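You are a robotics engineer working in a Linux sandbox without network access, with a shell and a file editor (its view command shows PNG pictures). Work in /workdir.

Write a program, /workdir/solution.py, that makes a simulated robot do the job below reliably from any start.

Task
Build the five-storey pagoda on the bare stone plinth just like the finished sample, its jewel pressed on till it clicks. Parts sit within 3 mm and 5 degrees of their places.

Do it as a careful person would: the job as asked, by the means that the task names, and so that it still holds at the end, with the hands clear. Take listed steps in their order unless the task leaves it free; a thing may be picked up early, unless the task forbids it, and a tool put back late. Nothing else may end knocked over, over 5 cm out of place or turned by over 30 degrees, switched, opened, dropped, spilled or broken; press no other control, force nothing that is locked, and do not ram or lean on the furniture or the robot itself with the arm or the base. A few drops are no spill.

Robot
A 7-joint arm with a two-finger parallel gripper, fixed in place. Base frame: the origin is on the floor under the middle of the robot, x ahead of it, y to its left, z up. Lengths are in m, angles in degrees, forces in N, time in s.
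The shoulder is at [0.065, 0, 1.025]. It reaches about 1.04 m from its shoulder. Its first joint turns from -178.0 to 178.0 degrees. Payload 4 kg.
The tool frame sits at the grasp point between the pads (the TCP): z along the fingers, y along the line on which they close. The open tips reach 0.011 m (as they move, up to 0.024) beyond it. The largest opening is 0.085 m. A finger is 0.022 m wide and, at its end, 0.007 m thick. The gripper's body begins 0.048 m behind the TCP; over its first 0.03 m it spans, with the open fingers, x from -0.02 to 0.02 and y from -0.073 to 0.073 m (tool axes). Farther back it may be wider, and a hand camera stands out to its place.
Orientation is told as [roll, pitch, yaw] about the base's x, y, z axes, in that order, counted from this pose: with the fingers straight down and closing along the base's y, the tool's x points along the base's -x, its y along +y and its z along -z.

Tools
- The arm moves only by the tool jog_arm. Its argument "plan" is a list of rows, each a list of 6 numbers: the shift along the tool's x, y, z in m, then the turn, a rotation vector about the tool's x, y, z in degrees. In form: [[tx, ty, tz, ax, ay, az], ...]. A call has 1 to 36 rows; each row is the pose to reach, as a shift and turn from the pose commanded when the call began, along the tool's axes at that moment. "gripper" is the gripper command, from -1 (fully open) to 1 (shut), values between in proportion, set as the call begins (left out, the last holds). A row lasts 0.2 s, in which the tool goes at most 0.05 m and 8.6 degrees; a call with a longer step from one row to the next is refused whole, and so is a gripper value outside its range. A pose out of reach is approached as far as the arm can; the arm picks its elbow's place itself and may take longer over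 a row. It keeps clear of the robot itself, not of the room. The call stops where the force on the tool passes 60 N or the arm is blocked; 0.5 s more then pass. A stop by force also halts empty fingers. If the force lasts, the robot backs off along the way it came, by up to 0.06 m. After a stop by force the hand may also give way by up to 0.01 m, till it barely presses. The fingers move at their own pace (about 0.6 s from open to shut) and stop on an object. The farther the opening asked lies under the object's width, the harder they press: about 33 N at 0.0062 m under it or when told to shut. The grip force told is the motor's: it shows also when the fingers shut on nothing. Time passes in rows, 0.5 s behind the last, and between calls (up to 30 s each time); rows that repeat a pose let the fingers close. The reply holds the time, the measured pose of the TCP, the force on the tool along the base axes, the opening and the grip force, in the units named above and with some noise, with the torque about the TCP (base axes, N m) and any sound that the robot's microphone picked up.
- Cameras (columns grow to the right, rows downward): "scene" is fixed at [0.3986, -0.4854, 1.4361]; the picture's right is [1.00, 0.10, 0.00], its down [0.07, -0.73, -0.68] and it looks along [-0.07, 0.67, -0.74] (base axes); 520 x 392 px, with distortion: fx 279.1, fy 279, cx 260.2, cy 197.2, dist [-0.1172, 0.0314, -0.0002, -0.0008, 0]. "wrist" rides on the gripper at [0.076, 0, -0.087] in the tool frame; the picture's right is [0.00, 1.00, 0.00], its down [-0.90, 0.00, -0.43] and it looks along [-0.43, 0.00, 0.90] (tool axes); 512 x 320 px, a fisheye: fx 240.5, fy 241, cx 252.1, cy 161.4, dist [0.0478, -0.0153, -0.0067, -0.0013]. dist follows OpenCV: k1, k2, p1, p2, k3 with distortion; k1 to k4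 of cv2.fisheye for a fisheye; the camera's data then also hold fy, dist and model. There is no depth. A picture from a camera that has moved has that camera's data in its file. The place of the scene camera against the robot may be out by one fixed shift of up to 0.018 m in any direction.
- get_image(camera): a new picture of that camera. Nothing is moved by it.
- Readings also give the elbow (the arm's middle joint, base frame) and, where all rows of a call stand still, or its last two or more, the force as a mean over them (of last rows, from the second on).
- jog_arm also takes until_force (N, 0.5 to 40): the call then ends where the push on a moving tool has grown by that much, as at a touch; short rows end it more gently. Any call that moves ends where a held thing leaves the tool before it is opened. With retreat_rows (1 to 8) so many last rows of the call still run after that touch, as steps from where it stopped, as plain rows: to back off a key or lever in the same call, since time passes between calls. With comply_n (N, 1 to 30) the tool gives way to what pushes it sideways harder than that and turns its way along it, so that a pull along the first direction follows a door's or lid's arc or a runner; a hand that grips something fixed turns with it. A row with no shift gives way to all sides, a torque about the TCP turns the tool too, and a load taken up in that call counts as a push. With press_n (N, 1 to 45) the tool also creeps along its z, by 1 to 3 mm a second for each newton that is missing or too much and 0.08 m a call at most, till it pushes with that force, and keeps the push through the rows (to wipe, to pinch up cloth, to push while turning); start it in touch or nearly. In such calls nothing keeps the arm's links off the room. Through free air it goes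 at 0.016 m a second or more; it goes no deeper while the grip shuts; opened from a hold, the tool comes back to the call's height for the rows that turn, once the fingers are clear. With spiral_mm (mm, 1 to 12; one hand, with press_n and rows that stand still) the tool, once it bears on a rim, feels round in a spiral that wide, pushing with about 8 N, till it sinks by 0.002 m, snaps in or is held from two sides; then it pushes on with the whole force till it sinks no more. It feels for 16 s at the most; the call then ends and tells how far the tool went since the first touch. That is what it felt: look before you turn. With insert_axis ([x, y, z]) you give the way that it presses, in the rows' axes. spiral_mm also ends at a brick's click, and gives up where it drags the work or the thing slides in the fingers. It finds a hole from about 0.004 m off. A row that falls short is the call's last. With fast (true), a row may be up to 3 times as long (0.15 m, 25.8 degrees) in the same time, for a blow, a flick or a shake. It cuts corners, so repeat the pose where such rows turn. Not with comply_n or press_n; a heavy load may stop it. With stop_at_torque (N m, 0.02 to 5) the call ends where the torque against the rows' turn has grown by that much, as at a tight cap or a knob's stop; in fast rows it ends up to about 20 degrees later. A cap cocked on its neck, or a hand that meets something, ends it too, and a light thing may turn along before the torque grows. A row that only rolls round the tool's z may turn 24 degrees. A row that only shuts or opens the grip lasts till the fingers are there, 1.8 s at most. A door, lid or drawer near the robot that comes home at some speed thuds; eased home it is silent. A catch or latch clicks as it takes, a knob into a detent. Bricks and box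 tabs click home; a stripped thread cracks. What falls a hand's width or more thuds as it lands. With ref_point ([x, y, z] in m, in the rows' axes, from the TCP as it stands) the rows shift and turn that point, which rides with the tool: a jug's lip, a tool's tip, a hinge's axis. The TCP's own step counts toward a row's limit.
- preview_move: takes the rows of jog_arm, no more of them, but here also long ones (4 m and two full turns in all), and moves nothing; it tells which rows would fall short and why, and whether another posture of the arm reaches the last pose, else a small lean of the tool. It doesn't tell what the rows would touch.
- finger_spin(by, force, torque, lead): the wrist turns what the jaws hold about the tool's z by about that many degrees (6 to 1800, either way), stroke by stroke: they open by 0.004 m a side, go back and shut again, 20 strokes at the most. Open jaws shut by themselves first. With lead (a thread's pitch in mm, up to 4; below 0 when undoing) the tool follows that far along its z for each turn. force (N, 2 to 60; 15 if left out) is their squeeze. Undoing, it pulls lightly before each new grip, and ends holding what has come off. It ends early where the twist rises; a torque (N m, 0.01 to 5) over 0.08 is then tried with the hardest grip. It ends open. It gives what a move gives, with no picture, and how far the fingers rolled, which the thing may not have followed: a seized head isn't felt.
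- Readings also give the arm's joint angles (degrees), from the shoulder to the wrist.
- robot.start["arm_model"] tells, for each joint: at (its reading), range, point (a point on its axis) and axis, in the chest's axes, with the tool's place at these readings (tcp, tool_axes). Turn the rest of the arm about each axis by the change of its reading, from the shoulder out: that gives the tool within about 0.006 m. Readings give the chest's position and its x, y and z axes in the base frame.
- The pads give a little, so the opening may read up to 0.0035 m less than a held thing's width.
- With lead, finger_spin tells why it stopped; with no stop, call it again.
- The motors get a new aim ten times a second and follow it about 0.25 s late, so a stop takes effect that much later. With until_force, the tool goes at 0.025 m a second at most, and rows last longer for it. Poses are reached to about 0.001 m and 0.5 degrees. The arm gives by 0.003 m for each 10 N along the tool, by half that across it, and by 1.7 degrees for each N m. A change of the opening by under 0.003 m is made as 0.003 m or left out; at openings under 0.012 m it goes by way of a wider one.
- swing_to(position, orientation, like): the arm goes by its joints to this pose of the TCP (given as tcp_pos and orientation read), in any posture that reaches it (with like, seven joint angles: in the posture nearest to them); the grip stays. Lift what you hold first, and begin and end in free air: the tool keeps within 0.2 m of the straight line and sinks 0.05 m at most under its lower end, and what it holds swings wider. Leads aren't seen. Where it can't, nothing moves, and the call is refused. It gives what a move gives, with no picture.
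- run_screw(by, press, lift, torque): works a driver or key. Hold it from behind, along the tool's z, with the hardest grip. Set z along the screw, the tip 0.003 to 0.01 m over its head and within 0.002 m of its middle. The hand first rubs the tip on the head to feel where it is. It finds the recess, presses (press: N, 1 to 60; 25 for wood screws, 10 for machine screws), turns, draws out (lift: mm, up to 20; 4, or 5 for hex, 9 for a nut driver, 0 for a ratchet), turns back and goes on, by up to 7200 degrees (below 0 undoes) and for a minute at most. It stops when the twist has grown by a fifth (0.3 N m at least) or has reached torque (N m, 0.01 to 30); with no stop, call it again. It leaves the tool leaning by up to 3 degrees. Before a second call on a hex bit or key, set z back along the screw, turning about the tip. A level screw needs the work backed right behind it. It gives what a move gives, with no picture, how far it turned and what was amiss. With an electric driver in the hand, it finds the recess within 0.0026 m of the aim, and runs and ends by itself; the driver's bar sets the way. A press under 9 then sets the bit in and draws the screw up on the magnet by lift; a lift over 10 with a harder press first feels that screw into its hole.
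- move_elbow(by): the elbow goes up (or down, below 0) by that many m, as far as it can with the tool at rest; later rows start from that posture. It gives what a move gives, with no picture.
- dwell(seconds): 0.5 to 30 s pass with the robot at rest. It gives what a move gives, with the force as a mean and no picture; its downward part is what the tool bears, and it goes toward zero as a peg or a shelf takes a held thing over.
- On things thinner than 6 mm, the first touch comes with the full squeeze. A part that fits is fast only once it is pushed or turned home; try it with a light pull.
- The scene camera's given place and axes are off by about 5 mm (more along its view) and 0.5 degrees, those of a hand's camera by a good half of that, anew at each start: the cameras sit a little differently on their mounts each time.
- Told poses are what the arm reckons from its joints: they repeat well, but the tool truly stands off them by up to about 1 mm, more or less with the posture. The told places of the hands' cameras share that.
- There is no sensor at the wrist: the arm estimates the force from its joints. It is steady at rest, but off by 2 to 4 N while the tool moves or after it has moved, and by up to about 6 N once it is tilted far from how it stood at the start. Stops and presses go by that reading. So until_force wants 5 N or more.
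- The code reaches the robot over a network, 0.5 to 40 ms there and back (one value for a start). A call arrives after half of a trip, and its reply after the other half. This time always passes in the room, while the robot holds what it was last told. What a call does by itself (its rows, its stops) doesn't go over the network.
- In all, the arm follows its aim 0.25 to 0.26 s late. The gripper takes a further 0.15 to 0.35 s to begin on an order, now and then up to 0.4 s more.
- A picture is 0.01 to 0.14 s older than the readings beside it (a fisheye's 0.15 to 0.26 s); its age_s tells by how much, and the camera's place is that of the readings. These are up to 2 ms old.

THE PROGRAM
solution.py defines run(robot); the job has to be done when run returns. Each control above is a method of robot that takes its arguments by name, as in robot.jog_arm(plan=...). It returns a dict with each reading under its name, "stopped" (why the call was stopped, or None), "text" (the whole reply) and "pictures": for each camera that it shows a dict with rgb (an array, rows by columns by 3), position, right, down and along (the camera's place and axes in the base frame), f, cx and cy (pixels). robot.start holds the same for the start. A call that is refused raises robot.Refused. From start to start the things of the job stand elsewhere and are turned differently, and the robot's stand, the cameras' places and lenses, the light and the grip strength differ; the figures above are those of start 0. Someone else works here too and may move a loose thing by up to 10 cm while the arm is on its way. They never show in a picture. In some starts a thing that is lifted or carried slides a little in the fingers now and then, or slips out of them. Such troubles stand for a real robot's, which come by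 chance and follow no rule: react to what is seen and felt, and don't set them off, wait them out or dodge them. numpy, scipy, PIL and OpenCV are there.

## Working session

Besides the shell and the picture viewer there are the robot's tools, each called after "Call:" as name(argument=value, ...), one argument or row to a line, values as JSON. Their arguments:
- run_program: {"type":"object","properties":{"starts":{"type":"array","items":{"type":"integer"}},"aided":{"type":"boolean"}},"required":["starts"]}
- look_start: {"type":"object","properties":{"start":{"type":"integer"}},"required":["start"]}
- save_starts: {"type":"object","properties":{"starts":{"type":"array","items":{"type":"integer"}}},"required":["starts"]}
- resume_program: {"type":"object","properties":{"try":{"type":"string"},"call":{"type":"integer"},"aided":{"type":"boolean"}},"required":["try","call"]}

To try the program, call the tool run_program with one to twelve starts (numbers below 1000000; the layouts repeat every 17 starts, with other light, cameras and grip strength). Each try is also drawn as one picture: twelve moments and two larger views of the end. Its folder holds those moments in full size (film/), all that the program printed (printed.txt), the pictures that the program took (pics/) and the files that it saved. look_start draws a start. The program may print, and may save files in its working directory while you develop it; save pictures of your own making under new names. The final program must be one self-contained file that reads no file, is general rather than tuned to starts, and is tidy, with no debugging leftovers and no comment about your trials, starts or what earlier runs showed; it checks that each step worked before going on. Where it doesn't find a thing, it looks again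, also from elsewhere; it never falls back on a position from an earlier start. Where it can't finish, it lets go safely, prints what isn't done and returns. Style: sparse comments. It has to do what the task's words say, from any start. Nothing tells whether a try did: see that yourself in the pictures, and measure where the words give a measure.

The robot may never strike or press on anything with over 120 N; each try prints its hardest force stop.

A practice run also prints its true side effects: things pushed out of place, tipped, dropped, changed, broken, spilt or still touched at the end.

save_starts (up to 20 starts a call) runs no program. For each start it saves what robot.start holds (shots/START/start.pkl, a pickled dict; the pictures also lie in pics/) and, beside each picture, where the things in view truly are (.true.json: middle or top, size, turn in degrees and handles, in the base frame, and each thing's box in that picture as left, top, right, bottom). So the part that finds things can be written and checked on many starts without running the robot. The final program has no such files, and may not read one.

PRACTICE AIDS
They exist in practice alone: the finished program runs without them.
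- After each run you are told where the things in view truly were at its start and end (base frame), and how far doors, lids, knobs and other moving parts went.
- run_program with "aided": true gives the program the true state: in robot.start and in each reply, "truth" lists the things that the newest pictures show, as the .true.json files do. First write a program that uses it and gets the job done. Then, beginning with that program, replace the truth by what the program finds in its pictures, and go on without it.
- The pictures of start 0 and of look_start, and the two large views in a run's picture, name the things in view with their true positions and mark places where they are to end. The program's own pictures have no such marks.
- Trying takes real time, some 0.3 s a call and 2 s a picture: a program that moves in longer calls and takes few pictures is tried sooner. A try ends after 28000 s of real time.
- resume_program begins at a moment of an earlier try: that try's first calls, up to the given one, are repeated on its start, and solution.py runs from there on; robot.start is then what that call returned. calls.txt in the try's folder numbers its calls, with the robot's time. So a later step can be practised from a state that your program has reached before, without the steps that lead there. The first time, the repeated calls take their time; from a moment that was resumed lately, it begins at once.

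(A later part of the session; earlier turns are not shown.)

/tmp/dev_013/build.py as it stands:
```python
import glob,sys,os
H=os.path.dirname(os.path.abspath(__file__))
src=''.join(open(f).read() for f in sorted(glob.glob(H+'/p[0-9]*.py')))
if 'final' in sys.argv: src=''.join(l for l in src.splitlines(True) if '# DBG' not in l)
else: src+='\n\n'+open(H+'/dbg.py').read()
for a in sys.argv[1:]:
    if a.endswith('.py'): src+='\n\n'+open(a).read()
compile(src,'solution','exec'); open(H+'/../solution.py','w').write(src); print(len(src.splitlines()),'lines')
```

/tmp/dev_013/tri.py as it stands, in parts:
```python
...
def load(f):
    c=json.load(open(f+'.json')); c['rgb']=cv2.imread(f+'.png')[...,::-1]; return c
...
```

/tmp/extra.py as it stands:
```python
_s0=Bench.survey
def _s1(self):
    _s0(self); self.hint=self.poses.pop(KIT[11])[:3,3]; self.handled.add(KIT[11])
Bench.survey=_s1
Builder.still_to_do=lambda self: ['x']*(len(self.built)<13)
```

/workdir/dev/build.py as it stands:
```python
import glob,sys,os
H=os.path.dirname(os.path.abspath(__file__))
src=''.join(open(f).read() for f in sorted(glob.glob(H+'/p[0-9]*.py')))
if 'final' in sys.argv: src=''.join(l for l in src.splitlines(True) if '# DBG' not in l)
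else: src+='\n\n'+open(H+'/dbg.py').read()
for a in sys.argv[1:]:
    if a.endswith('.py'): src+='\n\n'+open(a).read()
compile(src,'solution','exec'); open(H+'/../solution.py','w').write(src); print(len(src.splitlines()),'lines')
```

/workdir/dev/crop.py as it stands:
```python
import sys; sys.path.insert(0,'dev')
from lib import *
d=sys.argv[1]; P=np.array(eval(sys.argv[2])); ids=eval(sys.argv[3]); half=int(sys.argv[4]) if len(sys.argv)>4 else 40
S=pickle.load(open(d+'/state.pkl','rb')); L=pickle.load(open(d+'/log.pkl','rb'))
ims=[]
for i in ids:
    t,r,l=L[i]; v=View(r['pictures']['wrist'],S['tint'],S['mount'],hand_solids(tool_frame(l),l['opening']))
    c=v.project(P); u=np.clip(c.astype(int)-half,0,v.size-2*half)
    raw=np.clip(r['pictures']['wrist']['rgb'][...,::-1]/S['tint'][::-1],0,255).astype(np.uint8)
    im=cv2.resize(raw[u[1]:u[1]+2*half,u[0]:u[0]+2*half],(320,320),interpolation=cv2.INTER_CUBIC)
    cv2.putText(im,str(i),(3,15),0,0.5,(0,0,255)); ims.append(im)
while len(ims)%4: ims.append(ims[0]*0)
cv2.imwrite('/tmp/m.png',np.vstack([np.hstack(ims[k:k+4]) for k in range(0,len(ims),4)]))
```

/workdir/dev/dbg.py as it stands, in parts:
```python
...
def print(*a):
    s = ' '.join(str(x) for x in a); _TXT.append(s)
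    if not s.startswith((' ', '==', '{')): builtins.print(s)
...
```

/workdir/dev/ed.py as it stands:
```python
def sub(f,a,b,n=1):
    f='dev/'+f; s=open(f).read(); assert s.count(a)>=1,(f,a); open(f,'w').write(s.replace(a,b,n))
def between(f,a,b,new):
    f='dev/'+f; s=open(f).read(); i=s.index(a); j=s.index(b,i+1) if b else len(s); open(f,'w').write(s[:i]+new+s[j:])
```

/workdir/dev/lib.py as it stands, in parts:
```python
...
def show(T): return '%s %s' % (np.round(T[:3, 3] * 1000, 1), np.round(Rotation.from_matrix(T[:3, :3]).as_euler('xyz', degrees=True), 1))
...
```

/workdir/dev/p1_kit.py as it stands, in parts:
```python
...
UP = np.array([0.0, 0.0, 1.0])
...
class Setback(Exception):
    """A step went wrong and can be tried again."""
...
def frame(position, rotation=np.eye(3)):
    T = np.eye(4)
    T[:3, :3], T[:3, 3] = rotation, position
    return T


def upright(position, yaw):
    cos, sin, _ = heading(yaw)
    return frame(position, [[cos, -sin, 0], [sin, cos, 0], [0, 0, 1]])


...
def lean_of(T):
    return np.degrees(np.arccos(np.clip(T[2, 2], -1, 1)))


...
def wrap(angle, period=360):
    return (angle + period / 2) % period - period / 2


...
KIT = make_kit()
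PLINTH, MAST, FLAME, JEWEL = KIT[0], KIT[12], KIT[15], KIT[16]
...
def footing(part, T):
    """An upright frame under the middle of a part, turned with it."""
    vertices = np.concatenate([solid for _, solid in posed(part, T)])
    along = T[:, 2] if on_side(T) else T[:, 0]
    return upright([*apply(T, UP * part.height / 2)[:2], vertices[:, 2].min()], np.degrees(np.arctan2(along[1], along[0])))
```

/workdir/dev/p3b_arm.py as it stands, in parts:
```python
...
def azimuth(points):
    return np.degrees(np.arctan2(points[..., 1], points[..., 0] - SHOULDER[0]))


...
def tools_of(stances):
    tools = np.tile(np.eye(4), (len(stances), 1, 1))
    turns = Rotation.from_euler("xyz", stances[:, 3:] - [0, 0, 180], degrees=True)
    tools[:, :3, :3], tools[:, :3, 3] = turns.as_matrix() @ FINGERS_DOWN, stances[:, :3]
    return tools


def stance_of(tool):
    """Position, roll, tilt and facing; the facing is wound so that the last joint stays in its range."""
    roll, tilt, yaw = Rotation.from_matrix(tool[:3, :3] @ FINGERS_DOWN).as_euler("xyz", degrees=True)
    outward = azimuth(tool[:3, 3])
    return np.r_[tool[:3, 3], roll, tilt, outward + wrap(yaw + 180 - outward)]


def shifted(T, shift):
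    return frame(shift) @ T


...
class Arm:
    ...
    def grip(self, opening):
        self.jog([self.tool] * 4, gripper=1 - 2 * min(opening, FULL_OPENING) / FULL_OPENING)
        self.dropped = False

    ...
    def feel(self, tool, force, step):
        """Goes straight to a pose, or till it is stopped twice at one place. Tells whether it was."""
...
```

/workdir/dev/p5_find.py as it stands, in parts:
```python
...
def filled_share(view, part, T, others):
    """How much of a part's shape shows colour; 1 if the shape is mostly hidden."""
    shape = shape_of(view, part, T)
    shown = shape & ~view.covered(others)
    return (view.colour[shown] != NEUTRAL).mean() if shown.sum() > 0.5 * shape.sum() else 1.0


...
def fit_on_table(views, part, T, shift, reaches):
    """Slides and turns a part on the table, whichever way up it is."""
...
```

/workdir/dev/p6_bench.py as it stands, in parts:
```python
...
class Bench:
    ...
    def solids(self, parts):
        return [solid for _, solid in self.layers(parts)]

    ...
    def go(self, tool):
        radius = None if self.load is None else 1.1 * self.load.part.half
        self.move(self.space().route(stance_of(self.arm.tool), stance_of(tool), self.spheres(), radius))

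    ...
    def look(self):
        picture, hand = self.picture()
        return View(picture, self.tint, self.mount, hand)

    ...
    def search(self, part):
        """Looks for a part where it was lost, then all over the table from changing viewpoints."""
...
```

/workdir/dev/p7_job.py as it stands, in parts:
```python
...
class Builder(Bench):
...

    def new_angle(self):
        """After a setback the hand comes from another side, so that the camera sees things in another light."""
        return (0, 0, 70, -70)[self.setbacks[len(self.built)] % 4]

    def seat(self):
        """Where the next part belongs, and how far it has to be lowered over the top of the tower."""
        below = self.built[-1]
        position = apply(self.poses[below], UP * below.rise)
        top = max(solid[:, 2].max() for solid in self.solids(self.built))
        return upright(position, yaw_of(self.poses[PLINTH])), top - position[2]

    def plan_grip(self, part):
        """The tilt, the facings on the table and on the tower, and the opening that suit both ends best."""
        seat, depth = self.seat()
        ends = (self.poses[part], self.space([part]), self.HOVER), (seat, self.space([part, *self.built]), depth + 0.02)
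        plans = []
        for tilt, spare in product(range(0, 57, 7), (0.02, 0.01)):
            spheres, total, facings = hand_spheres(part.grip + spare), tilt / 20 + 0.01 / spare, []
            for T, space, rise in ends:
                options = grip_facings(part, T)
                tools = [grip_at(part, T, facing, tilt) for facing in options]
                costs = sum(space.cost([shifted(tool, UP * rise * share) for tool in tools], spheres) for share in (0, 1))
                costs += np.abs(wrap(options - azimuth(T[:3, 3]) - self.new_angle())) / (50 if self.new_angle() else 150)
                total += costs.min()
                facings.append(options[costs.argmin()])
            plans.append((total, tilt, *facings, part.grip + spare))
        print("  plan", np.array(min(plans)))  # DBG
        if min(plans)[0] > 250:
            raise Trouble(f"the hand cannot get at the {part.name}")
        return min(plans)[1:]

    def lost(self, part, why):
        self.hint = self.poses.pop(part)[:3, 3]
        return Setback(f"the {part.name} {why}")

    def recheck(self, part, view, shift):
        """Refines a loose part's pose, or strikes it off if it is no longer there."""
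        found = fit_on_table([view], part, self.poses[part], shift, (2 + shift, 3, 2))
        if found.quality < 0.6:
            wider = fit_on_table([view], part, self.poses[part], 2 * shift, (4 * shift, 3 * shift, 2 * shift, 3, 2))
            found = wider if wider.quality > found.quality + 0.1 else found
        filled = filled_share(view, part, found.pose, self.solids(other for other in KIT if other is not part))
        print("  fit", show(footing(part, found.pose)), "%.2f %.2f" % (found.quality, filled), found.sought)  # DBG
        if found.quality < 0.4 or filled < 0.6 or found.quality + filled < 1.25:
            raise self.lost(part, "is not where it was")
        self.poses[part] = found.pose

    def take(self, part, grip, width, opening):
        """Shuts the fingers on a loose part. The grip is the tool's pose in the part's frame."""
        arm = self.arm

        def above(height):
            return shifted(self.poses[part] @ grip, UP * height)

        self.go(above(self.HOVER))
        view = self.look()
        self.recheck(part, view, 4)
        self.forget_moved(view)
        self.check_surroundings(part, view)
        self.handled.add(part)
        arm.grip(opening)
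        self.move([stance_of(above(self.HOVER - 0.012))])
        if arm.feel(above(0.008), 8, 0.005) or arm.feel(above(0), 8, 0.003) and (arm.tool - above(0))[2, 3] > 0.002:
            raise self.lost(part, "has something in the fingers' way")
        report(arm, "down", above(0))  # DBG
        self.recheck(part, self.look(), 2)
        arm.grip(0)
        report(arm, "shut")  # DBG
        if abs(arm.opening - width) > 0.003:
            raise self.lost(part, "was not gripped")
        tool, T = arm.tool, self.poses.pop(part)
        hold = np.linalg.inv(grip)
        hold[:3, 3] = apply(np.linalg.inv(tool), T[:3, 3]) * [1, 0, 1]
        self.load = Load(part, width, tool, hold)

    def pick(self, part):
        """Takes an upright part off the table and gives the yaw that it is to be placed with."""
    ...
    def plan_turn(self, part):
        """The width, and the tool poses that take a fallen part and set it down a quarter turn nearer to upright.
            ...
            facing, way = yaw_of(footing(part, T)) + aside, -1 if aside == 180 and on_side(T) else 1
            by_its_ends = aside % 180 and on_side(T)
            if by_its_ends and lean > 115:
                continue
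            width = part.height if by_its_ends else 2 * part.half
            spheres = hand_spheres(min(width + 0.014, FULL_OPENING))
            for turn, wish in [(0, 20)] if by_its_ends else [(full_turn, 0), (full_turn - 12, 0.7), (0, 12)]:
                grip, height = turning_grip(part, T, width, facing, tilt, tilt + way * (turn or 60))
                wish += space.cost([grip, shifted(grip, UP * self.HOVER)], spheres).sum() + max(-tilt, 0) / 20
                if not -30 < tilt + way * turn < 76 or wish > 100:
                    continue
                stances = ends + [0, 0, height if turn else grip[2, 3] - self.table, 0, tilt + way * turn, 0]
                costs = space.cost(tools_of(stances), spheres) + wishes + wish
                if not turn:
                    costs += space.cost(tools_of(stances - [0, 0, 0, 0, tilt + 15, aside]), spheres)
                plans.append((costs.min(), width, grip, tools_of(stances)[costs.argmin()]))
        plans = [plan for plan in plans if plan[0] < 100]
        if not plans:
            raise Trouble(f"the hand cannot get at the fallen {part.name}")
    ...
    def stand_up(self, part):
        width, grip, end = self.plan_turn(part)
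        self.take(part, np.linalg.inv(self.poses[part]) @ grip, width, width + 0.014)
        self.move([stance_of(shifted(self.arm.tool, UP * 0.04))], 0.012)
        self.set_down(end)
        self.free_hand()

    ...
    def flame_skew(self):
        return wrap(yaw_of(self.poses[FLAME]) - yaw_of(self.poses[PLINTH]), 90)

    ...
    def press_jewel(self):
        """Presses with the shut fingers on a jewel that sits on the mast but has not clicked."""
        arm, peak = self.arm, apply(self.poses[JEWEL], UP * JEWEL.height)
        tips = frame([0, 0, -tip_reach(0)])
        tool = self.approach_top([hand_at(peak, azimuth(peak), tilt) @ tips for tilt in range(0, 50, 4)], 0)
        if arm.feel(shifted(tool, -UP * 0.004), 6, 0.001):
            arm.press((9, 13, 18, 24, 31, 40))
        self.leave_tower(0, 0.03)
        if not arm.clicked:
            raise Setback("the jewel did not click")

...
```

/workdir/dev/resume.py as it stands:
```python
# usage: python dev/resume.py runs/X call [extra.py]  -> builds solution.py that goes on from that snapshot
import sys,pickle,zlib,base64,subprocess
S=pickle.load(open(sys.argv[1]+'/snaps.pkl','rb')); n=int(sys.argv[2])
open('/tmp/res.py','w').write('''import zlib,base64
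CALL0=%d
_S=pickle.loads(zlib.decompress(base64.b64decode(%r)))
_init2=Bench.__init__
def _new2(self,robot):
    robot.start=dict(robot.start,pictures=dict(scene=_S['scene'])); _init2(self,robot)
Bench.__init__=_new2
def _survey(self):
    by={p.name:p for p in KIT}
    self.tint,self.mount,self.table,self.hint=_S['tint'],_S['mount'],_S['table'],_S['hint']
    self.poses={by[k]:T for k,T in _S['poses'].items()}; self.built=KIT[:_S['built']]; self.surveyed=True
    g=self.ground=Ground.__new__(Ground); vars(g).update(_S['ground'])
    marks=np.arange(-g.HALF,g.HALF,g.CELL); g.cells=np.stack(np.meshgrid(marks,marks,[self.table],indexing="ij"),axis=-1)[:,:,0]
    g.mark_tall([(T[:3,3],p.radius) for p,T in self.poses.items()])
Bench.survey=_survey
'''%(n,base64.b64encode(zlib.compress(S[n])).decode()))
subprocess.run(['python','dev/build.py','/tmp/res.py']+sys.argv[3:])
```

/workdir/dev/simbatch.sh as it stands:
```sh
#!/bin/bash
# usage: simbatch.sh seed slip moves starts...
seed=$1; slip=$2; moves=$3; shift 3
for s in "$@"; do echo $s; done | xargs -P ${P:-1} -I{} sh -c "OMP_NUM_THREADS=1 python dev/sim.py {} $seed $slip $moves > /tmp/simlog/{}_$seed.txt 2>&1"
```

```bash
cd /workdir && grep -A1 "snap " runs/026_start21/trace.txt | grep -B1 "== mast"; cat > dev/x_recover.py <<'EOF'
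# practice only: upsets parts on purpose so that the recovery paths run
_FLIPS=Counter()
_next=Builder.next_step
def _next_step(self):
    if self.surveyed and not self.tower_in_doubt and len(self.built)<17 and not (self.built[-1]==FLAME and abs(self.flame_skew())>2.5):
        part=KIT[len(self.built)]
        if part is MAST and not _FLIPS[part]:
            _FLIPS[part]=1; self.pick(part); s=stance_of(self.load.origin); s[2]=self.table+0.045; s[4]=65; s[5]=azimuth(s)
            self.go(tools_of(s[None])[0]); self.arm.grip(0.05); self.hint,self.load=np.r_[s[:2],self.table],None
            raise Setback('TEST laid the mast down')
        if part.kind=='bead' and _FLIPS[part]<2:
            self.search(part); T=self.poses[part]
            real=lean_of(T)
            self.poses[part]=T@frame(UP*part.height,np.diag([1.,-1,-1]))
            if _FLIPS[part]==0 and part is FLAME: self.poses[part]=self.poses[part]@upright([0,0,0],34)
            _rc=Builder.recheck; Builder.recheck=lambda *a:None; _cs=Builder.check_surroundings; Builder.check_surroundings=lambda *a:None; _fm=Builder.forget_moved; Builder.forget_moved=lambda *a:None
            try:
                w,g,e=self.plan_turn(part); turned=abs(stance_of(g)[4]-stance_of(e)[4])>45
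                self.stand_up(part); _FLIPS[part]+=turned
            finally: Builder.recheck=_rc; Builder.check_surroundings=_cs; Builder.forget_moved=_fm
            self.setbacks.clear()
            raise Setback(f'TEST upset the {part.name} from lean {real:.0f} turned {turned}')
    _next(self)
Builder.next_step=_next_step
_place=Builder.place
Builder.place=lambda self,part,yaw:_place(self,part,yaw+(14 if part is FLAME else 0))
_press=Arm.press
def _press2(self,forces):
    if len(forces)>3: _press(self,forces)
Arm.press=_press2
EOF
python dev/resume.py runs/026_start21 $(grep -A1 "snap " runs/026_start21/trace.txt | grep -B1 "== mast" | head -1 | awk '{print $2}') dev/x_recover.py
```

```text
  snap 294
== mast 497.7
1739 lines
```

Call:
resume_program(
  try="026_start21",
  call=294,
)

```text
start 21: the program ran to its end; ended at 1359 s after 406 calls; force stops 0; side effects: none; picture: runs/030_start21/film.png
truly, at the start (base frame, m): pagoda plinth middle [0.488, 0.361, 0.746], turned -45.0 degrees; largest storey middle [0.299, 0.385, 0.749], turned 2.0 degrees; largest roof middle [0.364, 0.48, 0.744], turned -40.0 degrees; large storey middle [0.409, 0.251, 0.745], turned 53.0 degrees; large roof middle [0.595, 0.278, 0.744], turned -33.0 degrees; medium storey middle [0.746, 0.09, 0.745], turned -109.0 degrees; medium roof middle [0.098, 0.628, 0.744], turned 84.0 degrees; small storey middle [0.223, 0.474, 0.745], turned 101.0 degrees; small roof middle [0.281, 0.567, 0.744], turned 136.0 degrees; smallest storey middle [0.428, 0.554, 0.745], turned 163.0 degrees; smallest roof middle [0.598, 0.087, 0.744], turned -42.0 degrees; square spire foot middle [0.87, 0.026, 0.741], turned -115.0 degrees; spire mast middle [0.632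, 0.152, 0.766], turned -85.0 degrees; lotus collar middle [0.661, 0.219, 0.735], turned 175.0 degrees; nine-ring sleeve middle [0.503, 0.173, 0.742], turned -44.0 degrees; flame ornament middle [0.161, 0.459, 0.738], turned 48.0 degrees
truly, at the end (base frame, m): pagoda plinth middle [0.488, 0.361, 0.746], turned -45.0 degrees; largest roof middle [0.487, 0.361, 0.796], turned -45.0 degrees; large roof middle [0.487, 0.361, 0.837], turned 45.0 degrees; medium roof middle [0.487, 0.361, 0.878], turned 45.0 degrees; small roof middle [0.486, 0.361, 0.919], turned 45.0 degrees; smallest storey middle [0.486, 0.361, 0.936], turned -135.0 degrees; smallest roof middle [0.486, 0.361, 0.96], turned -45.0 degrees; square spire foot middle [0.487, 0.361, 0.974], turned -45.0 degrees; spire mast middle [0.487, 0.361, 1.014], turned -11.0 degrees; lotus collar middle [0.659, 0.224, 0.735], turned 53.0 degrees; nine-ring sleeve middle [0.503, 0.173, 0.742], turned -44.0 degrees; flame ornament middle [0.161, 0.459, 0.738], turned 48.0 degrees
Trying again: TEST laid the mast down.
Trying again: the mast had fallen over.
Trying again: the mast had fallen over.
Trying again: TEST upset the lotus collar from lean 0 turned True.
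Trying again: TEST upset the lotus collar from lean 90 turned False.
Trying again: TEST upset the lotus collar from lean 90 turned True.
Trying again: the lotus collar is not where it was.
Trying again: the lotus collar is not where it was.
Trying again: the lotus collar is not where it was.
Trying again: the lotus collar is not where it was.
Trying again: the lotus collar is not where it was.
Trying again: the lotus collar is not where it was.
Trying again: the lotus collar is not where it was.
Trying again: the lotus collar is not where it was.
Trying again: the lotus collar is not where it was.
Trying again: the lotus collar is not where it was.
Trying again: the lotus collar is not where it was.
Stopped: the lotus collar is not where it was.
Not done: put on the lotus collar, put on the nine-ring sleeve, put on the flame ornament, put on the jewel, press the jewel home.
```

```bash
cd /workdir && awk '/TEST upset/{c++} c>=1' runs/030_start21/trace.txt | grep -v "snap\|^   go\|carry" | cut -c1-150 | head -75
```

```text
Trying again: TEST upset the lotus collar from lean 0 turned True.
   pic 24 call 405
   pic 25 call 407
   pic 26 call 409
   match lotus collar 0.65 q 0.60 lean 90 [658.  232.5 729. ] [  0.    0.  -87.6]
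  sorted 1 1 1 ['lotus collar']
  turn plan 12.1 [array([ 0.66,  0.23,  0.76,  0.  , 25.  , 92.41]), array([  0.66,   0.21,   0.76,   0.  ,  25.  , -40.62])]
  turn plan 12.1 [array([ 0.66,  0.23,  0.76,  0.  , 25.  , 92.41]), array([  0.66,   0.21,   0.76,   0.  ,  25.  , -40.62])]
   pic 27 call 411
   down [-0.32  0.04  0.98] [-0.2  -0.2  -0.41] F [0.2, 0.2, -1.0] open 0.0356 0.0  
   pic 28 call 416
   shut  F [0.2, 0.0, -1.0] open 0.0221 31.7  
   set down [0.5  0.1  0.08] [0.3  0.2  0.22] F [-1.3, -1.6, 4.9] open 0.0221 32.0  
Trying again: TEST upset the lotus collar from lean 90 turned False.
   pic 29 call 428
   pic 30 call 430
   pic 31 call 432
   match lotus collar 0.74 q 0.72 lean 90 [656.5 201.4 729. ] [  0.    0.  141.7]
  sorted 1 1 1 ['lotus collar']
  turn plan 1.7 [array([  0.67,   0.19,   0.76,   0.  , -15.  , -38.34]), array([ 0.66,  0.21,  0.75, -0.  , 63.  , 94.38])]
  turn plan 1.7 [array([  0.67,   0.19,   0.76,   0.  , -15.  , -38.34]), array([ 0.66,  0.21,  0.75, -0.  , 63.  , 94.38])]
   pic 32 call 435
   down [ 0.03 -0.03 -0.26] [-0.5  -0.1  -0.16] F [0.1, -0.2, -0.3] open 0.0364 0.0  
   pic 33 call 440
   shut  F [0.6, -0.8, -0.1] open 0.0221 32.5  
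   set down [0.6  0.   0.81] [0.4  0.3  0.42] F [0.5, 0.9, 0.0] open 0.0221 32.3 stopped in row 2: the force on the tool chang 
Trying again: TEST upset the lotus collar from lean 90 turned True.
   pic 34 call 453
   pic 35 call 455
   pic 36 call 458
   match lotus collar 0.79 q 0.78 lean 0 [658.2 223.2 729.2] [ 0.  0. -0.]
   match lotus collar 0.47 q 0.32 lean 90 [656.8 225.3 729.1] [  0.   0. -37.]
   match lotus collar 0.86 q 0.89 lean 180 [658.1 222.8 729.2] [  0.   0. 180.]
  sorted 1 1 1 ['lotus collar']
== lotus collar 828.7
  turn plan 1.6 [array([  0.66,   0.21,   0.76,   0.  , -25.  , -90.  ]), array([ 0.66,  0.21,  0.75,  0.  , 65.  , 94.38])]
   pic 37 call 461
  fit [658.7 223.2 729.2] [  0.   0. 180.] 0.84 0.87 62
   down [-0.2  -0.05  0.11] [-0.2  0.1  0.1] F [0.6, 0.6, -0.5] open 0.0364 0.0  
   pic 38 call 466
  fit [658.2 222.6 729.2] [  0.   0. 180.] 0.46 0.57 79
Trying again: the lotus collar is not where it was.
   pic 39 call 470
   pic 40 call 473
   pic 41 call 476
   pic 42 call 479
   match lotus collar 0.78 q 0.74 lean 0 [658.2 223.2 729.2] [ 0.  0. -0.]
   match lotus collar 0.42 q 0.25 lean 90 [660.1 225.3 729.1] [   0.     0.  -139.9]
   match lotus collar 0.86 q 0.89 lean 180 [658.2 222.8 729.2] [  0.   0. 180.]
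  sorted 2 2 1 ['lotus collar']
== lotus collar 876.4
  turn plan 1.6 [array([  0.66,   0.21,   0.76,   0.  , -25.  , -90.  ]), array([ 0.66,  0.21,  0.75,  0.  , 65.  , 94.38])]
   pic 43 call 482
  fit [658.4 223.3 729.2] [  0.   0. 180.] 0.80 0.85 62
   down [0.15 0.43 0.01] [-0.4 -0.1  0.2] F [1.0, 1.2, -0.8] open 0.0359 0.2  
   pic 44 call 487
  fit [658.9 221.7 729.2] [  0.   0. 180.] 0.46 0.57 80
Trying again: the lotus collar is not where it was.
   pic 45 call 491
   pic 46 call 494
   pic 47 call 497
   pic 48 call 499
   pic 49 call 502
   match lotus collar 0.80 q 0.72 lean 0 [658.4 223.5 729.2] [ 0.  0. -0.]
   match lotus collar 0.46 q 0.26 lean 90 [659.5 226.4 729.1] [   0.     0.  -124.5]
   match lotus collar 0.90 q 0.91 lean 180 [658.3 223.  729.2] [  0.   0. 180.]
  sorted 3 3 1 ['lotus collar']
== lotus collar 925.7
  turn plan 1.6 [array([  0.66,   0.21,   0.76,   0.  , -25.  , -90.  ]), array([ 0.66,  0.21,  0.75,  0.  , 65.  , 94.38])]
   pic 50 call 505
  fit [658.7 223.6 729.2] [  0.   0. 180.] 0.85 0.87 62
   down [ 0.7  -0.08  0.01] [-0.2 -0.2  0. ] F [0.7, 0.1, 1.3] open 0.0364 0.0  
   pic 51 call 510
  fit [658.9 222.5 729.2] [  0.   0. 180.] 0.52 0.54 79
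Trying again: the lotus collar is not where it was.
```

```bash
cd /workdir && python dev/crop.py runs/030_start21 "[0.658,0.222,0.735]" "[22,23,25,26,33,35,37,38]" 40; grep -E "match mast|turn plan|  fit|shut|set down" runs/030_start21/trace.txt | head -24 | cut -c1-140
```

```text
  fit [630.6 151.  729.2] [ 0.  0. -0.] 0.87 0.96 85
  fit [631.4 151.3 729.2] [ 0.  0. -0.] 0.91 0.95 181
   shut  F [0.3, -0.5, -0.2] open 0.006 30.3  
   match mast 0.10 q 0.08 lean 0 [634.1 117.4 729.2] [ 0.  0. -0.]
   match mast 0.87 q 0.86 lean 98 [628.  108.2 728.9] [   0.     0.  -174.5]
  turn plan 12.1 [array([ 0.65,  0.11,  0.76,  0.  , 10.  ,  5.48]), array([  0.66,   0.12,   0.76,   0.  ,  10.  , -78.63])]
  fit [628.1 108.3 728.8] [   0.     0.  -174.6] 0.95 0.96 123
  fit [628.3 107.9 729.2] [   0.     0.  -174.7] 0.78 0.99 171
   shut  F [0.8, -0.1, -0.1] open 0.0237 32.0  
   set down [ 0.5  -0.3  -0.24] [-0.3  -0.1   0.03] F [0.5, -0.4, 5.8] open 0.0237 31.7  
   match mast 0.16 q 0.15 lean 0 [665.5 127.5 729.2] [ 0.  0. -0.]
   match mast 0.89 q 0.88 lean 98 [654.6 141.2 728.9] [  0.    0.  102.5]
  turn plan 2.0 [array([  0.66,   0.13,   0.76,  -0.  , -25.  , 102.48]), array([ 0.66,  0.12,  0.75,  0.  , 61.  , 86.37])]
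  fit [654.8 141.1 729. ] [  0.    0.  102.2] 0.94 0.99 163
  fit [655.  141.2 729.6] [  0.    0.  102.3] 0.81 0.99 207
   shut  F [0.5, -0.4, 0.2] open 0.0237 32.0  
   set down [0.   0.4  0.19] [0.1  0.   0.03] F [-1.0, 1.2, -1.5] open 0.0237 31.8 stopped in row 2: the force on the tool chang 
   match mast 0.87 q 0.78 lean 0 [659.6 134.6 729.2] [ 0.  0. -0.]
   match mast 0.34 q 0.19 lean 98 [642.3 157.3 729.1] [  0.   0. 128.]
  fit [659.7 134.7 729.2] [0. 0. 0.] 0.89 0.97 84
  fit [659.9 134.4 729.2] [0. 0. 0.] 0.92 0.99 180
   shut  F [-0.5, 0.9, 1.2] open 0.006 30.6  
  turn plan 1.6 [array([  0.66,   0.21,   0.76,  -0.  , -25.  , -90.  ]), array([ 0.66,  0.21,  0.75,  0.  , 65.  , 94.38])]
  turn plan 1.6 [array([  0.66,   0.21,   0.76,  -0.  , -25.  , -90.  ]), array([ 0.66,  0.21,  0.75,  0.  , 65.  , 94.38])]
```

View /tmp/m.png

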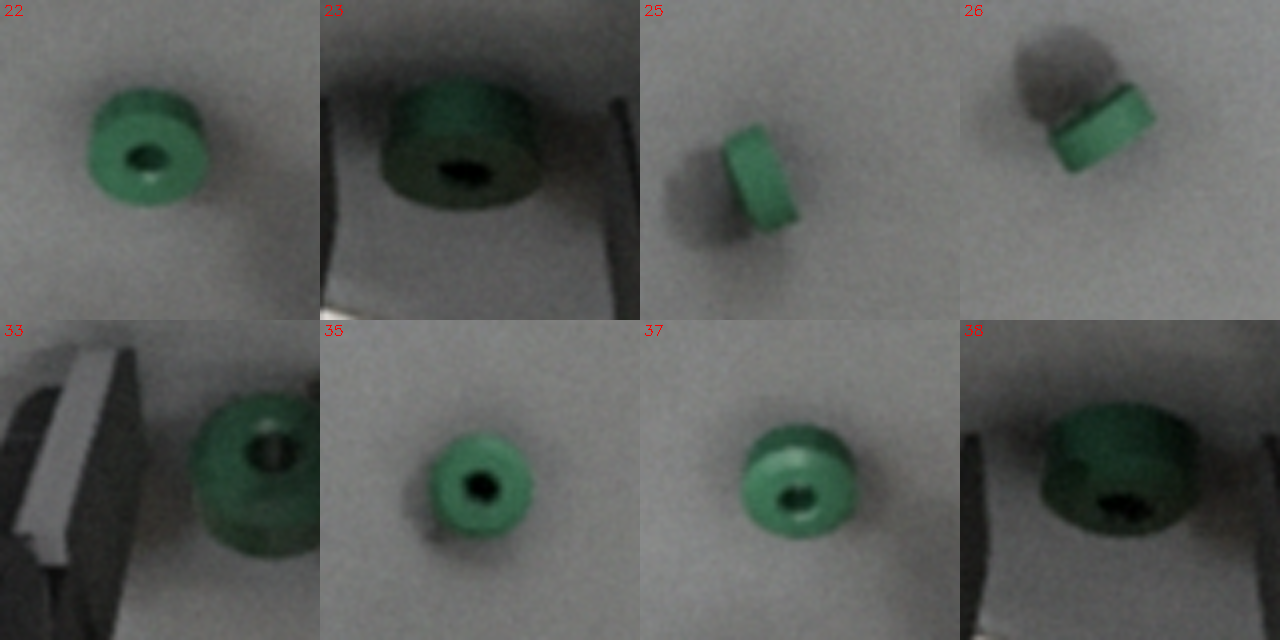

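```bash
cd /workdir && python - <<'EOF'
import sys
sys.path.insert(0,'dev')
from ed import *
between('p7_job.py','    def recheck(self, part, view, shift):','    def take(self','''    def recheck(self, part, view, shift, least):
        """Refines a loose part's pose, or strikes it off if its outline and colour together score too little."""
        found = fit_on_table([view], part, self.poses[part], shift, (2 + shift, 3, 2))
        if found.quality < 0.6:
            wider = fit_on_table([view], part, self.poses[part], 2 * shift, (4 * shift, 3 * shift, 2 * shift, 3, 2))
            found = wider if wider.quality > found.quality + 0.1 else found
        filled = filled_share(view, part, found.pose, self.solids(other for other in KIT if other is not part))
        print("  fit", show(footing(part, found.pose)), "%.2f %.2f" % (found.quality, filled), found.sought)  # DBG
        if found.quality + filled < least or found.quality < 0.25:
            raise self.lost(part, "is not where it was")
        if found.quality > 0.4:
            self.poses[part] = found.pose

''')
sub('p7_job.py','self.recheck(part, view, 4)','self.recheck(part, view, 4, 1.3)')
sub('p7_job.py','self.recheck(part, self.look(), 2)','self.recheck(part, self.look(), 2, 0.8)')
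sub('p7_job.py','''spheres).sum() + max(-tilt, 0) / 20
''','''spheres).sum() + max(-tilt, 0) / 20
                wish += self.angle_cost(facing, T)
''')
between('p7_job.py','    def new_angle(self):','    def seat(self):','''    def angle_cost(self, facings, T):
        """The hand faces outward. After setbacks it comes from a side, so that it sees things in another light."""
        side = (0, 0, 70, -70)[self.setbacks[len(self.built)] % 4]
        return np.abs(wrap(facings - azimuth(T[:3, 3]) - side)) / (50 if side else 150)

''')
sub('p7_job.py','costs += np.abs(wrap(options - azimuth(T[:3, 3]) - self.new_angle())) / (50 if self.new_angle() else 150)','costs += self.angle_cost(options, T)')
EOF
grep -n "new_angle" dev/p[0-9]*.py; head -3 runs/030_start21/calls.txt; tail -1 runs/030_start21/calls.txt; grep -A1 "snap " runs/030_start21/trace.txt | grep -B1 "== lotus" | head -2; sed -i 's/^_FLIPS=Counter()/_FLIPS=Counter({MAST:1,KIT[13]:2})/' dev/x_recover.py; python dev/resume.py runs/030_start21 458 dev/x_recover.py
```

```text
1 1.3 s jog_arm
2 2.7 s jog_arm
3 8.5 s swing_to
700 1359.0 s jog_arm
  snap 458
== lotus collar 828.7
1742 lines
```

Call:
resume_program(
  try="030_start21",
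  call=458,
)

```text
start 21: the program ran to its end; ended at 1855 s after 490 calls; force stops 0; side effects: none; picture: runs/031_start21/film.png
truly, at the start (base frame, m): pagoda plinth middle [0.488, 0.361, 0.746], turned -45.0 degrees; largest storey middle [0.299, 0.385, 0.749], turned 2.0 degrees; largest roof middle [0.364, 0.48, 0.744], turned -40.0 degrees; large storey middle [0.409, 0.251, 0.745], turned 53.0 degrees; large roof middle [0.595, 0.278, 0.744], turned -33.0 degrees; medium storey middle [0.746, 0.09, 0.745], turned -109.0 degrees; medium roof middle [0.098, 0.628, 0.744], turned 84.0 degrees; small storey middle [0.223, 0.474, 0.745], turned 101.0 degrees; small roof middle [0.281, 0.567, 0.744], turned 136.0 degrees; smallest storey middle [0.428, 0.554, 0.745], turned 163.0 degrees; smallest roof middle [0.598, 0.087, 0.744], turned -42.0 degrees; square spire foot middle [0.87, 0.026, 0.741], turned -115.0 degrees; spire mast middle [0.632, 0.152, 0.766], turned -85.0 degrees; lotus collar middle [0.661, 0.219, 0.735], turned 175.0 degrees; nine-ring sleeve middle [0.503, 0.173, 0.742], turned -44.0 degrees; flame ornament middle [0.161, 0.459, 0.738], turned 48.0 degrees
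truly, at the end (base frame, m): pagoda plinth middle [0.488, 0.361, 0.746], turned -45.0 degrees; largest roof middle [0.487, 0.361, 0.796], turned -45.0 degrees; large roof middle [0.487, 0.361, 0.837], turned 45.0 degrees; medium roof middle [0.487, 0.361, 0.878], turned 45.0 degrees; small roof middle [0.486, 0.361, 0.919], turned 45.0 degrees; smallest storey middle [0.486, 0.361, 0.936], turned -135.0 degrees; smallest roof middle [0.486, 0.361, 0.96], turned -45.0 degrees; square spire foot middle [0.487, 0.361, 0.974], turned -45.0 degrees; spire mast middle [0.487, 0.361, 1.014], turned -11.0 degrees; lotus collar middle [0.486, 0.361, 0.996], turned 172.0 degrees; nine-ring sleeve middle [0.487, 0.361, 1.014], turned 64.0 degrees; flame ornament middle [0.486, 0.361, 1.034], turned -45.0 degrees; spire jewel middle [0.487, 0.361, 1.053], turned -125.0 degrees
Trying again: the lotus collar was not gripped.
Trying again: the lotus collar had fallen over.
Trying again: the lotus collar had fallen over.
Trying again: the lotus collar had fallen over.
Trying again: TEST upset the nine-ring sleeve from lean 0 turned True.
Trying again: TEST upset the nine-ring sleeve from lean 90 turned False.
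Trying again: TEST upset the nine-ring sleeve from lean 90 turned True.
Trying again: the nine-ring sleeve had fallen over.
Trying again: the nine-ring sleeve had fallen over.
Trying again: the nine-ring sleeve had fallen over.
Trying again: TEST upset the flame ornament from lean 0 turned True.
Trying again: TEST upset the flame ornament from lean 90 turned True.
Trying again: the flame ornament had fallen over.
Trying again: the flame ornament had fallen over.
Trying again: the jewel did not click.
Trying again: the jewel did not click.
The pagoda is built and its jewel has clicked home.
```

```bash
cd /workdir && grep -E "match|Trying|shut" runs/031_start21/trace.txt | awk '/match/{printf "%s@%s ",$(NF-12>0?0:0)=="" ? "" : "", ""; for(i=1;i<=NF;i++){if($i=="q")s=$(i-1); if($i=="lean")l=$(i+1)}; printf "%s/%s ",s,l; next} /shut/{printf "[%s] ",$(NF-1); next} {print}' | sed 's/@ //g' | cut -c1-200; awk '/== flame/{c++} c>=3' runs/031_start21/trace.txt | grep -v "snap\|carry\|pic " | cut -c1-170 | sed -n '18,200p' | grep -v "^   go.*\] $" | head -70
```

```text
[0.0] Trying again: the lotus collar was not gripped.
0.86/0 0.47/90 0.89/180 [0.0213] Trying again: the lotus collar had fallen over.
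0.39/0 0.80/90 0.40/180 [0.0216] Trying again: the lotus collar had fallen over.
0.44/0 0.80/90 0.45/180 [0.0216] Trying again: the lotus collar had fallen over.
0.89/0 0.47/90 0.83/180 [0.0216] [0.0179] Trying again: TEST upset the nine-ring sleeve from lean 0 turned True.
0.50/0 0.66/90 0.46/180 [0.0187] Trying again: TEST upset the nine-ring sleeve from lean 90 turned False.
0.46/0 0.70/90 0.50/180 [0.0187] Trying again: TEST upset the nine-ring sleeve from lean 90 turned True.
0.68/0 0.44/90 0.90/180 [0.0192] Trying again: the nine-ring sleeve had fallen over.
0.47/0 0.72/90 0.46/180 [0.0192] Trying again: the nine-ring sleeve had fallen over.
0.49/0 0.73/90 0.45/180 [0.0177] Trying again: the nine-ring sleeve had fallen over.
0.89/0 0.43/90 0.62/180 [0.0187] [0.0203] Trying again: TEST upset the flame ornament from lean 0 turned True.
0.46/0 0.68/90 0.75/90 0.84/90 0.47/180 [0.0203] Trying again: TEST upset the flame ornament from lean 90 turned True.
0.62/0 0.48/90 0.49/90 0.53/90 0.80/180 [0.0208] Trying again: the flame ornament had fallen over.
0.45/0 0.81/90 0.67/90 0.78/90 0.50/180 [0.0208] Trying again: the flame ornament had fallen over.
0.82/0 0.46/90 0.42/90 0.51/90 0.66/180 [0.0203] [0.0156] Trying again: the jewel did not click.
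Trying again: the jewel did not click.
   entry [-0.12  0.04  1.13] [-0.3   0.1   0.04] F [0.0, 0.1, 0.5] open 0.0203 31.8  
   in [ 0.18  0.24 -1.26] [ 0.1   0.2  -0.06] F [0.5, -0.6, 5.0] open 0.0203 31.5  
  top [486.7 360.  977.4] [ 0.2  0.7 30.3] 0.77 106 was [486.2 360.1 977.3] [ 0.2  0.2 30.3]
  own [ 487.2  360.2 1026.6] [ 0.   0.  57.6] 0.90 60
  top [486.1 359.8 977.3] [ 0.   0.9 30.3] 0.40 96 was [486.7 360.  977.4] [ 0.2  0.7 30.3]
  own [ 486.7  359.8 1026.3] [ -0.   -0.  134.1] 0.81 50
== jewel 1722.8
  plan [  1.59   7.   105.    44.96   0.04]
  fit [491.9 505.7 729.2] [0. 0. 0.] 0.78 0.95 41
   down [-0.17 -0.21 -0.52] [-0.2  0.2  0.1] F [0.3, -0.4, -0.1] open 0.0359 0.0  
  fit [491.5 506.1 729.2] [0. 0. 0.] 0.76 0.96 67
   shut  F [0.4, -0.4, 0.2] open 0.0156 31.9  
  sight [-0.5 -0.7 -0. ] [-0.1 -0.1 -0. ] 0.60 41
  station (70, np.float64(0.11), 0) 1.9
  hold slide -1.2 lean 0.1 0.65/0.60 1 0.0156
  top [486.1 360.6 977.3] [ 0.   0.9 30.3] 0.63 37 was [486.1 359.8 977.3] [ 0.   0.9 30.3]
  top [486.  359.5 977.2] [ 0.1  1.  30.3] 0.66 119 was [486.1 360.6 977.3] [ 0.   0.9 30.3]
   entry [ 0.15  0.28 -0.28] [-0.1   0.1   0.04] F [0.6, 0.5, 1.5] open 0.0156 32.0  
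   in [-0.15 -0.62  0.53] [-0.    0.4  -0.46] F [0.2, -0.2, 6.1] open 0.0156 31.5  
  top [485.9 359.7 977.4] [ 0.3  0.8 30.3] 0.84 83 was [486.  359.5 977.2] [ 0.1  1.  30.3]
  own [ 486.4  359.7 1043.8] [ -0.    0.  -60.5] 0.97 55
Trying again: the jewel did not click.
  top [485.7 360.1 977.5] [ 0.4  0.8 30.3] 0.88 86 was [485.9 359.7 977.4] [ 0.3  0.8 30.3]
  own [ 486.2  359.9 1043.5] [ -0.    0.  -60.5] 0.97 54
Trying again: the jewel did not click.
  top [486.  360.2 977.4] [ 0.4  0.7 30.3] 0.87 87 was [485.7 360.1 977.5] [ 0.4  0.8 30.3]
  own [ 486.3  359.9 1043.3] [ -0.    0.  -60.5] 0.96 55
  top [485.9 360.  977.3] [ 0.4  1.  30.3] 0.87 83 was [486.  360.2 977.4] [ 0.4  0.7 30.3]
  own [ 486.7  360.  1043.2] [ -0.   -0.  -60.5] 0.94 56
The pagoda is built and its jewel has clicked home.
```

```bash
cd /workdir && head -16 runs/031_start21/trace.txt | cut -c1-170; echo ...; awk '/== jewel/{c++} c>=1' runs/031_start21/trace.txt | cut -c1-170 | tail -32; tail -42 runs/031_start21/calls.txt | tr '\n' ';'
```

```text
    plinth [487.  360.1 729.3] [-0. -0. 45.]
    flame ornament [160.7 458.4 729.2] [-0.  -0.  48.6]
    nine-ring sleeve [502.6 172.7 729.2] [-0.  0.  0.]
    jewel [491.3 506.1 729.2] [-0.  0.  0.]
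    largest storey [486.7 359.9 748.9] [  0.    0.  -44.9]
    largest roof [486.2 359.9 781.5] [ 0.  0. 45.]
    large storey [486.3 360.3 797.9] [-0.  -0.  44.9]
    large roof [485.9 359.4 823. ] [ -0.   -0.  134.6]
    medium storey [486.3 360.4 839.3] [ -0.   -0.  134.8]
    medium roof [485.9 361.  864.3] [ -0.   -0.  -44.6]
    small storey [485.5 359.9 880.1] [  0.    0.  -44.8]
    small roof [484.8 359.8 905.1] [ -0.   -0.  -45.1]
    smallest storey [484.7 359.6 920.5] [ -0.    0.  134.6]
    smallest roof [485.4 359.7 945.6] [ 0.  -0.  43.9]
    spire foot [486.9 360.2 961.4] [ -0.    0.  134.1]
    mast [486.2 360.2 977.5] [ 0.1  0.  30.3]
...
   go [0.47 0.36 1.11 0.   0.   0.35] 1 [30.7, 36.2, -25.7, 46.5, 15.2, 99.8, -48.6] 
   pic 98 call 905
   go [ 0.48  0.35  1.11  0.    0.   80.35] 1 [23.3, 39.0, -41.9, 45.9, 25.4, 101.7, 27.7] 
   pic 99 call 907
  top [485.9 359.7 977.4] [ 0.3  0.8 30.3] 0.84 83 was [486.  359.5 977.2] [ 0.1  1.  30.3]
  own [ 486.4  359.7 1043.8] [ -0.    0.  -60.5] 0.97 55
   go [ 0.49  0.36  1.13  0.    0.   40.35] 1 [29.3, 39.7, -32.5, 38.5, 20.8, 105.3, -9.3] 
Trying again: the jewel did not click.
   go [0.47 0.36 1.11 0.   0.   0.35] 1 [30.8, 36.3, -25.9, 46.3, 15.5, 100.0, -49.0] 
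   pic 100 call 918
   go [ 0.48  0.34  1.11  0.    0.   80.35] 1 [23.4, 38.9, -41.9, 45.9, 25.4, 101.8, 27.3] 
   pic 101 call 920
  top [485.7 360.1 977.5] [ 0.4  0.8 30.3] 0.88 86 was [485.9 359.7 977.4] [ 0.3  0.8 30.3]
  own [ 486.2  359.9 1043.5] [ -0.    0.  -60.5] 0.97 54
   go [ 0.49  0.36  1.13  0.    0.   40.38] 1 [28.8, 40.1, -34.5, 38.5, 22.2, 105.6, -9.7] 
Trying again: the jewel did not click.
   go [0.47 0.36 1.11 0.   0.   0.38] 1 [30.0, 36.5, -28.3, 46.3, 16.8, 100.1, -49.8] 
   pic 102 call 931
   go [ 0.48  0.35  1.11  0.    0.   80.38] 1 [22.3, 39.4, -44.8, 46.2, 27.2, 101.9, 26.5] 
   pic 103 call 933
  top [486.  360.2 977.4] [ 0.4  0.7 30.3] 0.87 87 was [485.7 360.1 977.5] [ 0.4  0.8 30.3]
  own [ 486.3  359.9 1043.3] [ -0.    0.  -60.5] 0.96 55
   go [ 0.49  0.36  1.13  0.    0.   40.37] 1 [28.6, 40.4, -35.2, 38.1, 22.6, 106.0, -10.0] 
   SOUND heard: snap
   go [0.47 0.36 1.11 0.   0.   0.37] 1 [30.7, 36.4, -26.4, 46.0, 15.7, 100.3, -49.2] 
   pic 104 call 943
   go [ 0.48  0.35  1.11  0.    0.   80.37] 1 [23.1, 38.9, -42.6, 46.3, 25.8, 101.4, 27.0] 
   pic 105 call 945
  top [485.9 360.  977.3] [ 0.4  1.  30.3] 0.87 83 was [486.  360.2 977.4] [ 0.4  0.7 30.3]
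  own [ 486.7  360.  1043.2] [ -0.   -0.  -60.5] 0.94 56
   go [ 0.37  0.25  1.18  0.   25.   39.41] 1 [-8.5, -6.3, -39.8, 90.4, -7.9, 69.9, 9.0] 
The pagoda is built and its jewel has clicked home.
907 1760.9 s get_image;908 1763.5 s jog_arm;909 1766.5 s jog_arm;910 1774.2 s jog_arm;911 1776.5 s jog_arm;912 1777.9 s jog_arm;913 1779.6 s jog_arm;914 1781.7 s jog_arm;915 1783.2 s jog_arm;916 1784.6 s jog_arm;917 1787.1 s jog_arm;918 1787.2 s get_image;919 1790.9 s jog_arm;920 1791.0 s get_image;921 1793.7 s jog_arm;922 1796.0 s jog_arm;923 1803.7 s jog_arm;924 1805.8 s jog_arm;925 1807.2 s jog_arm;926 1808.9 s jog_arm;927 1811.0 s jog_arm;928 1812.6 s jog_arm;929 1813.9 s jog_arm;930 1816.5 s jog_arm;931 1816.5 s get_image;932 1820.3 s jog_arm;933 1820.3 s get_image;934 1823.0 s jog_arm;935 1825.1 s jog_arm;936 1832.8 s jog_arm;937 1835.5 s jog_arm;938 1837.3 s jog_arm;939 1838.6 s jog_arm;940 1840.3 s jog_arm;941 1842.4 s jog_arm;942 1845.0 s jog_arm;943 1845.0 s get_image;944 1848.8 s jog_arm;945 1848.8 s get_image;946 1850.5 s jog_arm;947 1851.8 s jog_arm;948 1854.5 s jog_arm;
```

```bash
cd /workdir && sed -n 17,46p runs/031_start21/trace.txt | cut -c1-170; python dev/crop.py runs/031_start21 "[0.658,0.222,0.735]" "[0,1,2,3]" 60
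```

```text
    lotus collar [658.1 222.8 739.2] [180.  -0. 180.]
  snap 458
== lotus collar 828.8
  turn plan 2.3 [array([  0.66,   0.21,   0.76,   0.  , -25.  , -90.  ]), array([ 0.66,  0.21,  0.75,  0.  , 65.  , 94.38])]
   go [  0.66   0.21   0.84   0.   -25.   -90.  ] 3 [28.7, 58.7, 46.0, 70.0, -65.9, 77.1, -64.0] 
   pic 0 call 461
  fit [658.7 222.9 729.2] [  0.   0. 180.] 0.83 0.89 62
   go [  0.66   0.21   0.82  -0.   -25.   -90.  ] 1 [28.4, 59.8, 45.5, 70.1, -66.5, 76.1, -63.8] 
   down [0.41 0.43 1.11] [-0.3 -0.3 -0.1] F [-1.2, -0.1, 0.6] open 0.0364 0.1  
   pic 1 call 466
  fit [658.7 222.8 729.2] [  0.   0. 180.] 0.50 0.60 78
   shut  F [-0.2, -1.4, 1.2] open 0.0 23.6  
Trying again: the lotus collar was not gripped.
   go [ 0.62  0.21  0.9   0.   10.   20.51] 1 [42.5, 43.0, 41.2, 79.5, -33.4, 59.3, 24.0] 
   pic 2 call 472
   go [ 0.48  0.52  0.85  0.   30.   29.18] 3 [78.8, 48.3, 37.5, 87.9, -31.8, 25.5, -3.3] 
   pic 3 call 475
   go [ 0.63  0.25  0.84  0.   10.    2.9 ] 3 [47.7, 52.0, 44.0, 76.7, -37.5, 56.2, 3.3] 
   pic 4 call 478
   go [ 0.64  0.23  0.84  0.   10.    1.17] 1 [46.0, 52.2, 44.0, 76.4, -37.7, 55.6, 3.5] 
   pic 5 call 480
   go [ 0.67  0.2   0.84 -0.   10.   81.17] 3 [22.3, 52.9, 18.1, 63.3, -26.3, 64.1, 80.7] 
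   pic 6 call 482
   match lotus collar 0.86 q 0.80 lean 0 [670.  235.2 729.2] [ 0.  0. -0.]
   match lotus collar 0.47 q 0.27 lean 90 [671.8 236.2 729.2] [   0.     0.  -153.1]
   match lotus collar 0.89 q 0.88 lean 180 [669.7 235.  729.2] [   0.    0. -180.]
  sorted 3 3 1 ['lotus collar']
  snap 482
== lotus collar 879.2
  turn plan 2.3 [array([  0.67,   0.22,   0.76,   0.  , -25.  , -90.  ]), array([ 0.66,  0.24,  0.75,  0.  , 65.  , 96.9 ])]
```

View /tmp/m.png

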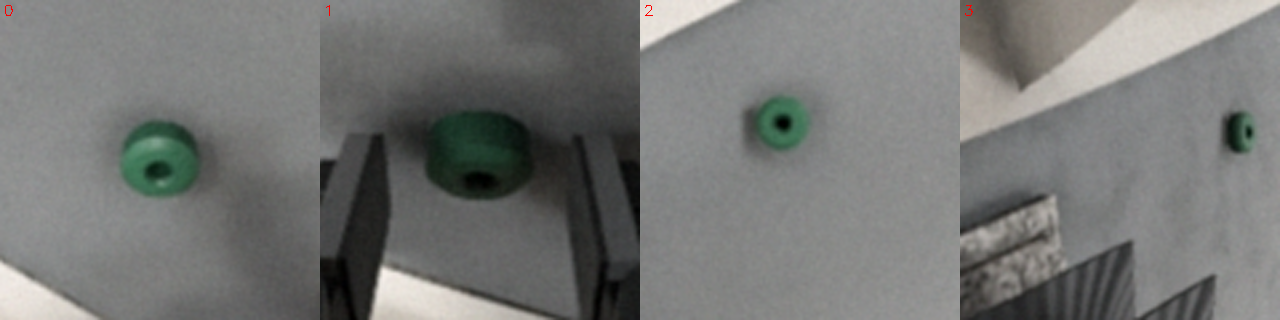

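```bash
cd /workdir && python - <<'EOF'
import sys
sys.path.insert(0,'dev')
from ed import *
sub('p7_job.py','if arm.feel(shifted(tool, -UP * 0.004), 6, 0.001):','if arm.feel(shifted(tool, -UP * 0.009), 6, 0.001):')
sub('p7_job.py','max(-tilt, 0) / 20','max(-tilt, 0) / 12')
EOF
python dev/build.py && (P=2 dev/simbatch.sh 42 0.4 0.03 0 5 9 12; grep -h -E "RESULT|Stopped|BAD|Traceback" /tmp/simlog/{0,5,9,12}_42.txt)
```

```text
1693 lines
RESULT 0 42 tower 17 clicked True off 0.9 t 1207 real 52
RESULT 5 42 tower 17 clicked True off 1.1 t 967 real 59
RESULT 9 42 tower 17 clicked True off 1.1 t 1045 real 62
RESULT 12 42 tower 17 clicked True off 1.0 t 657 real 38
```

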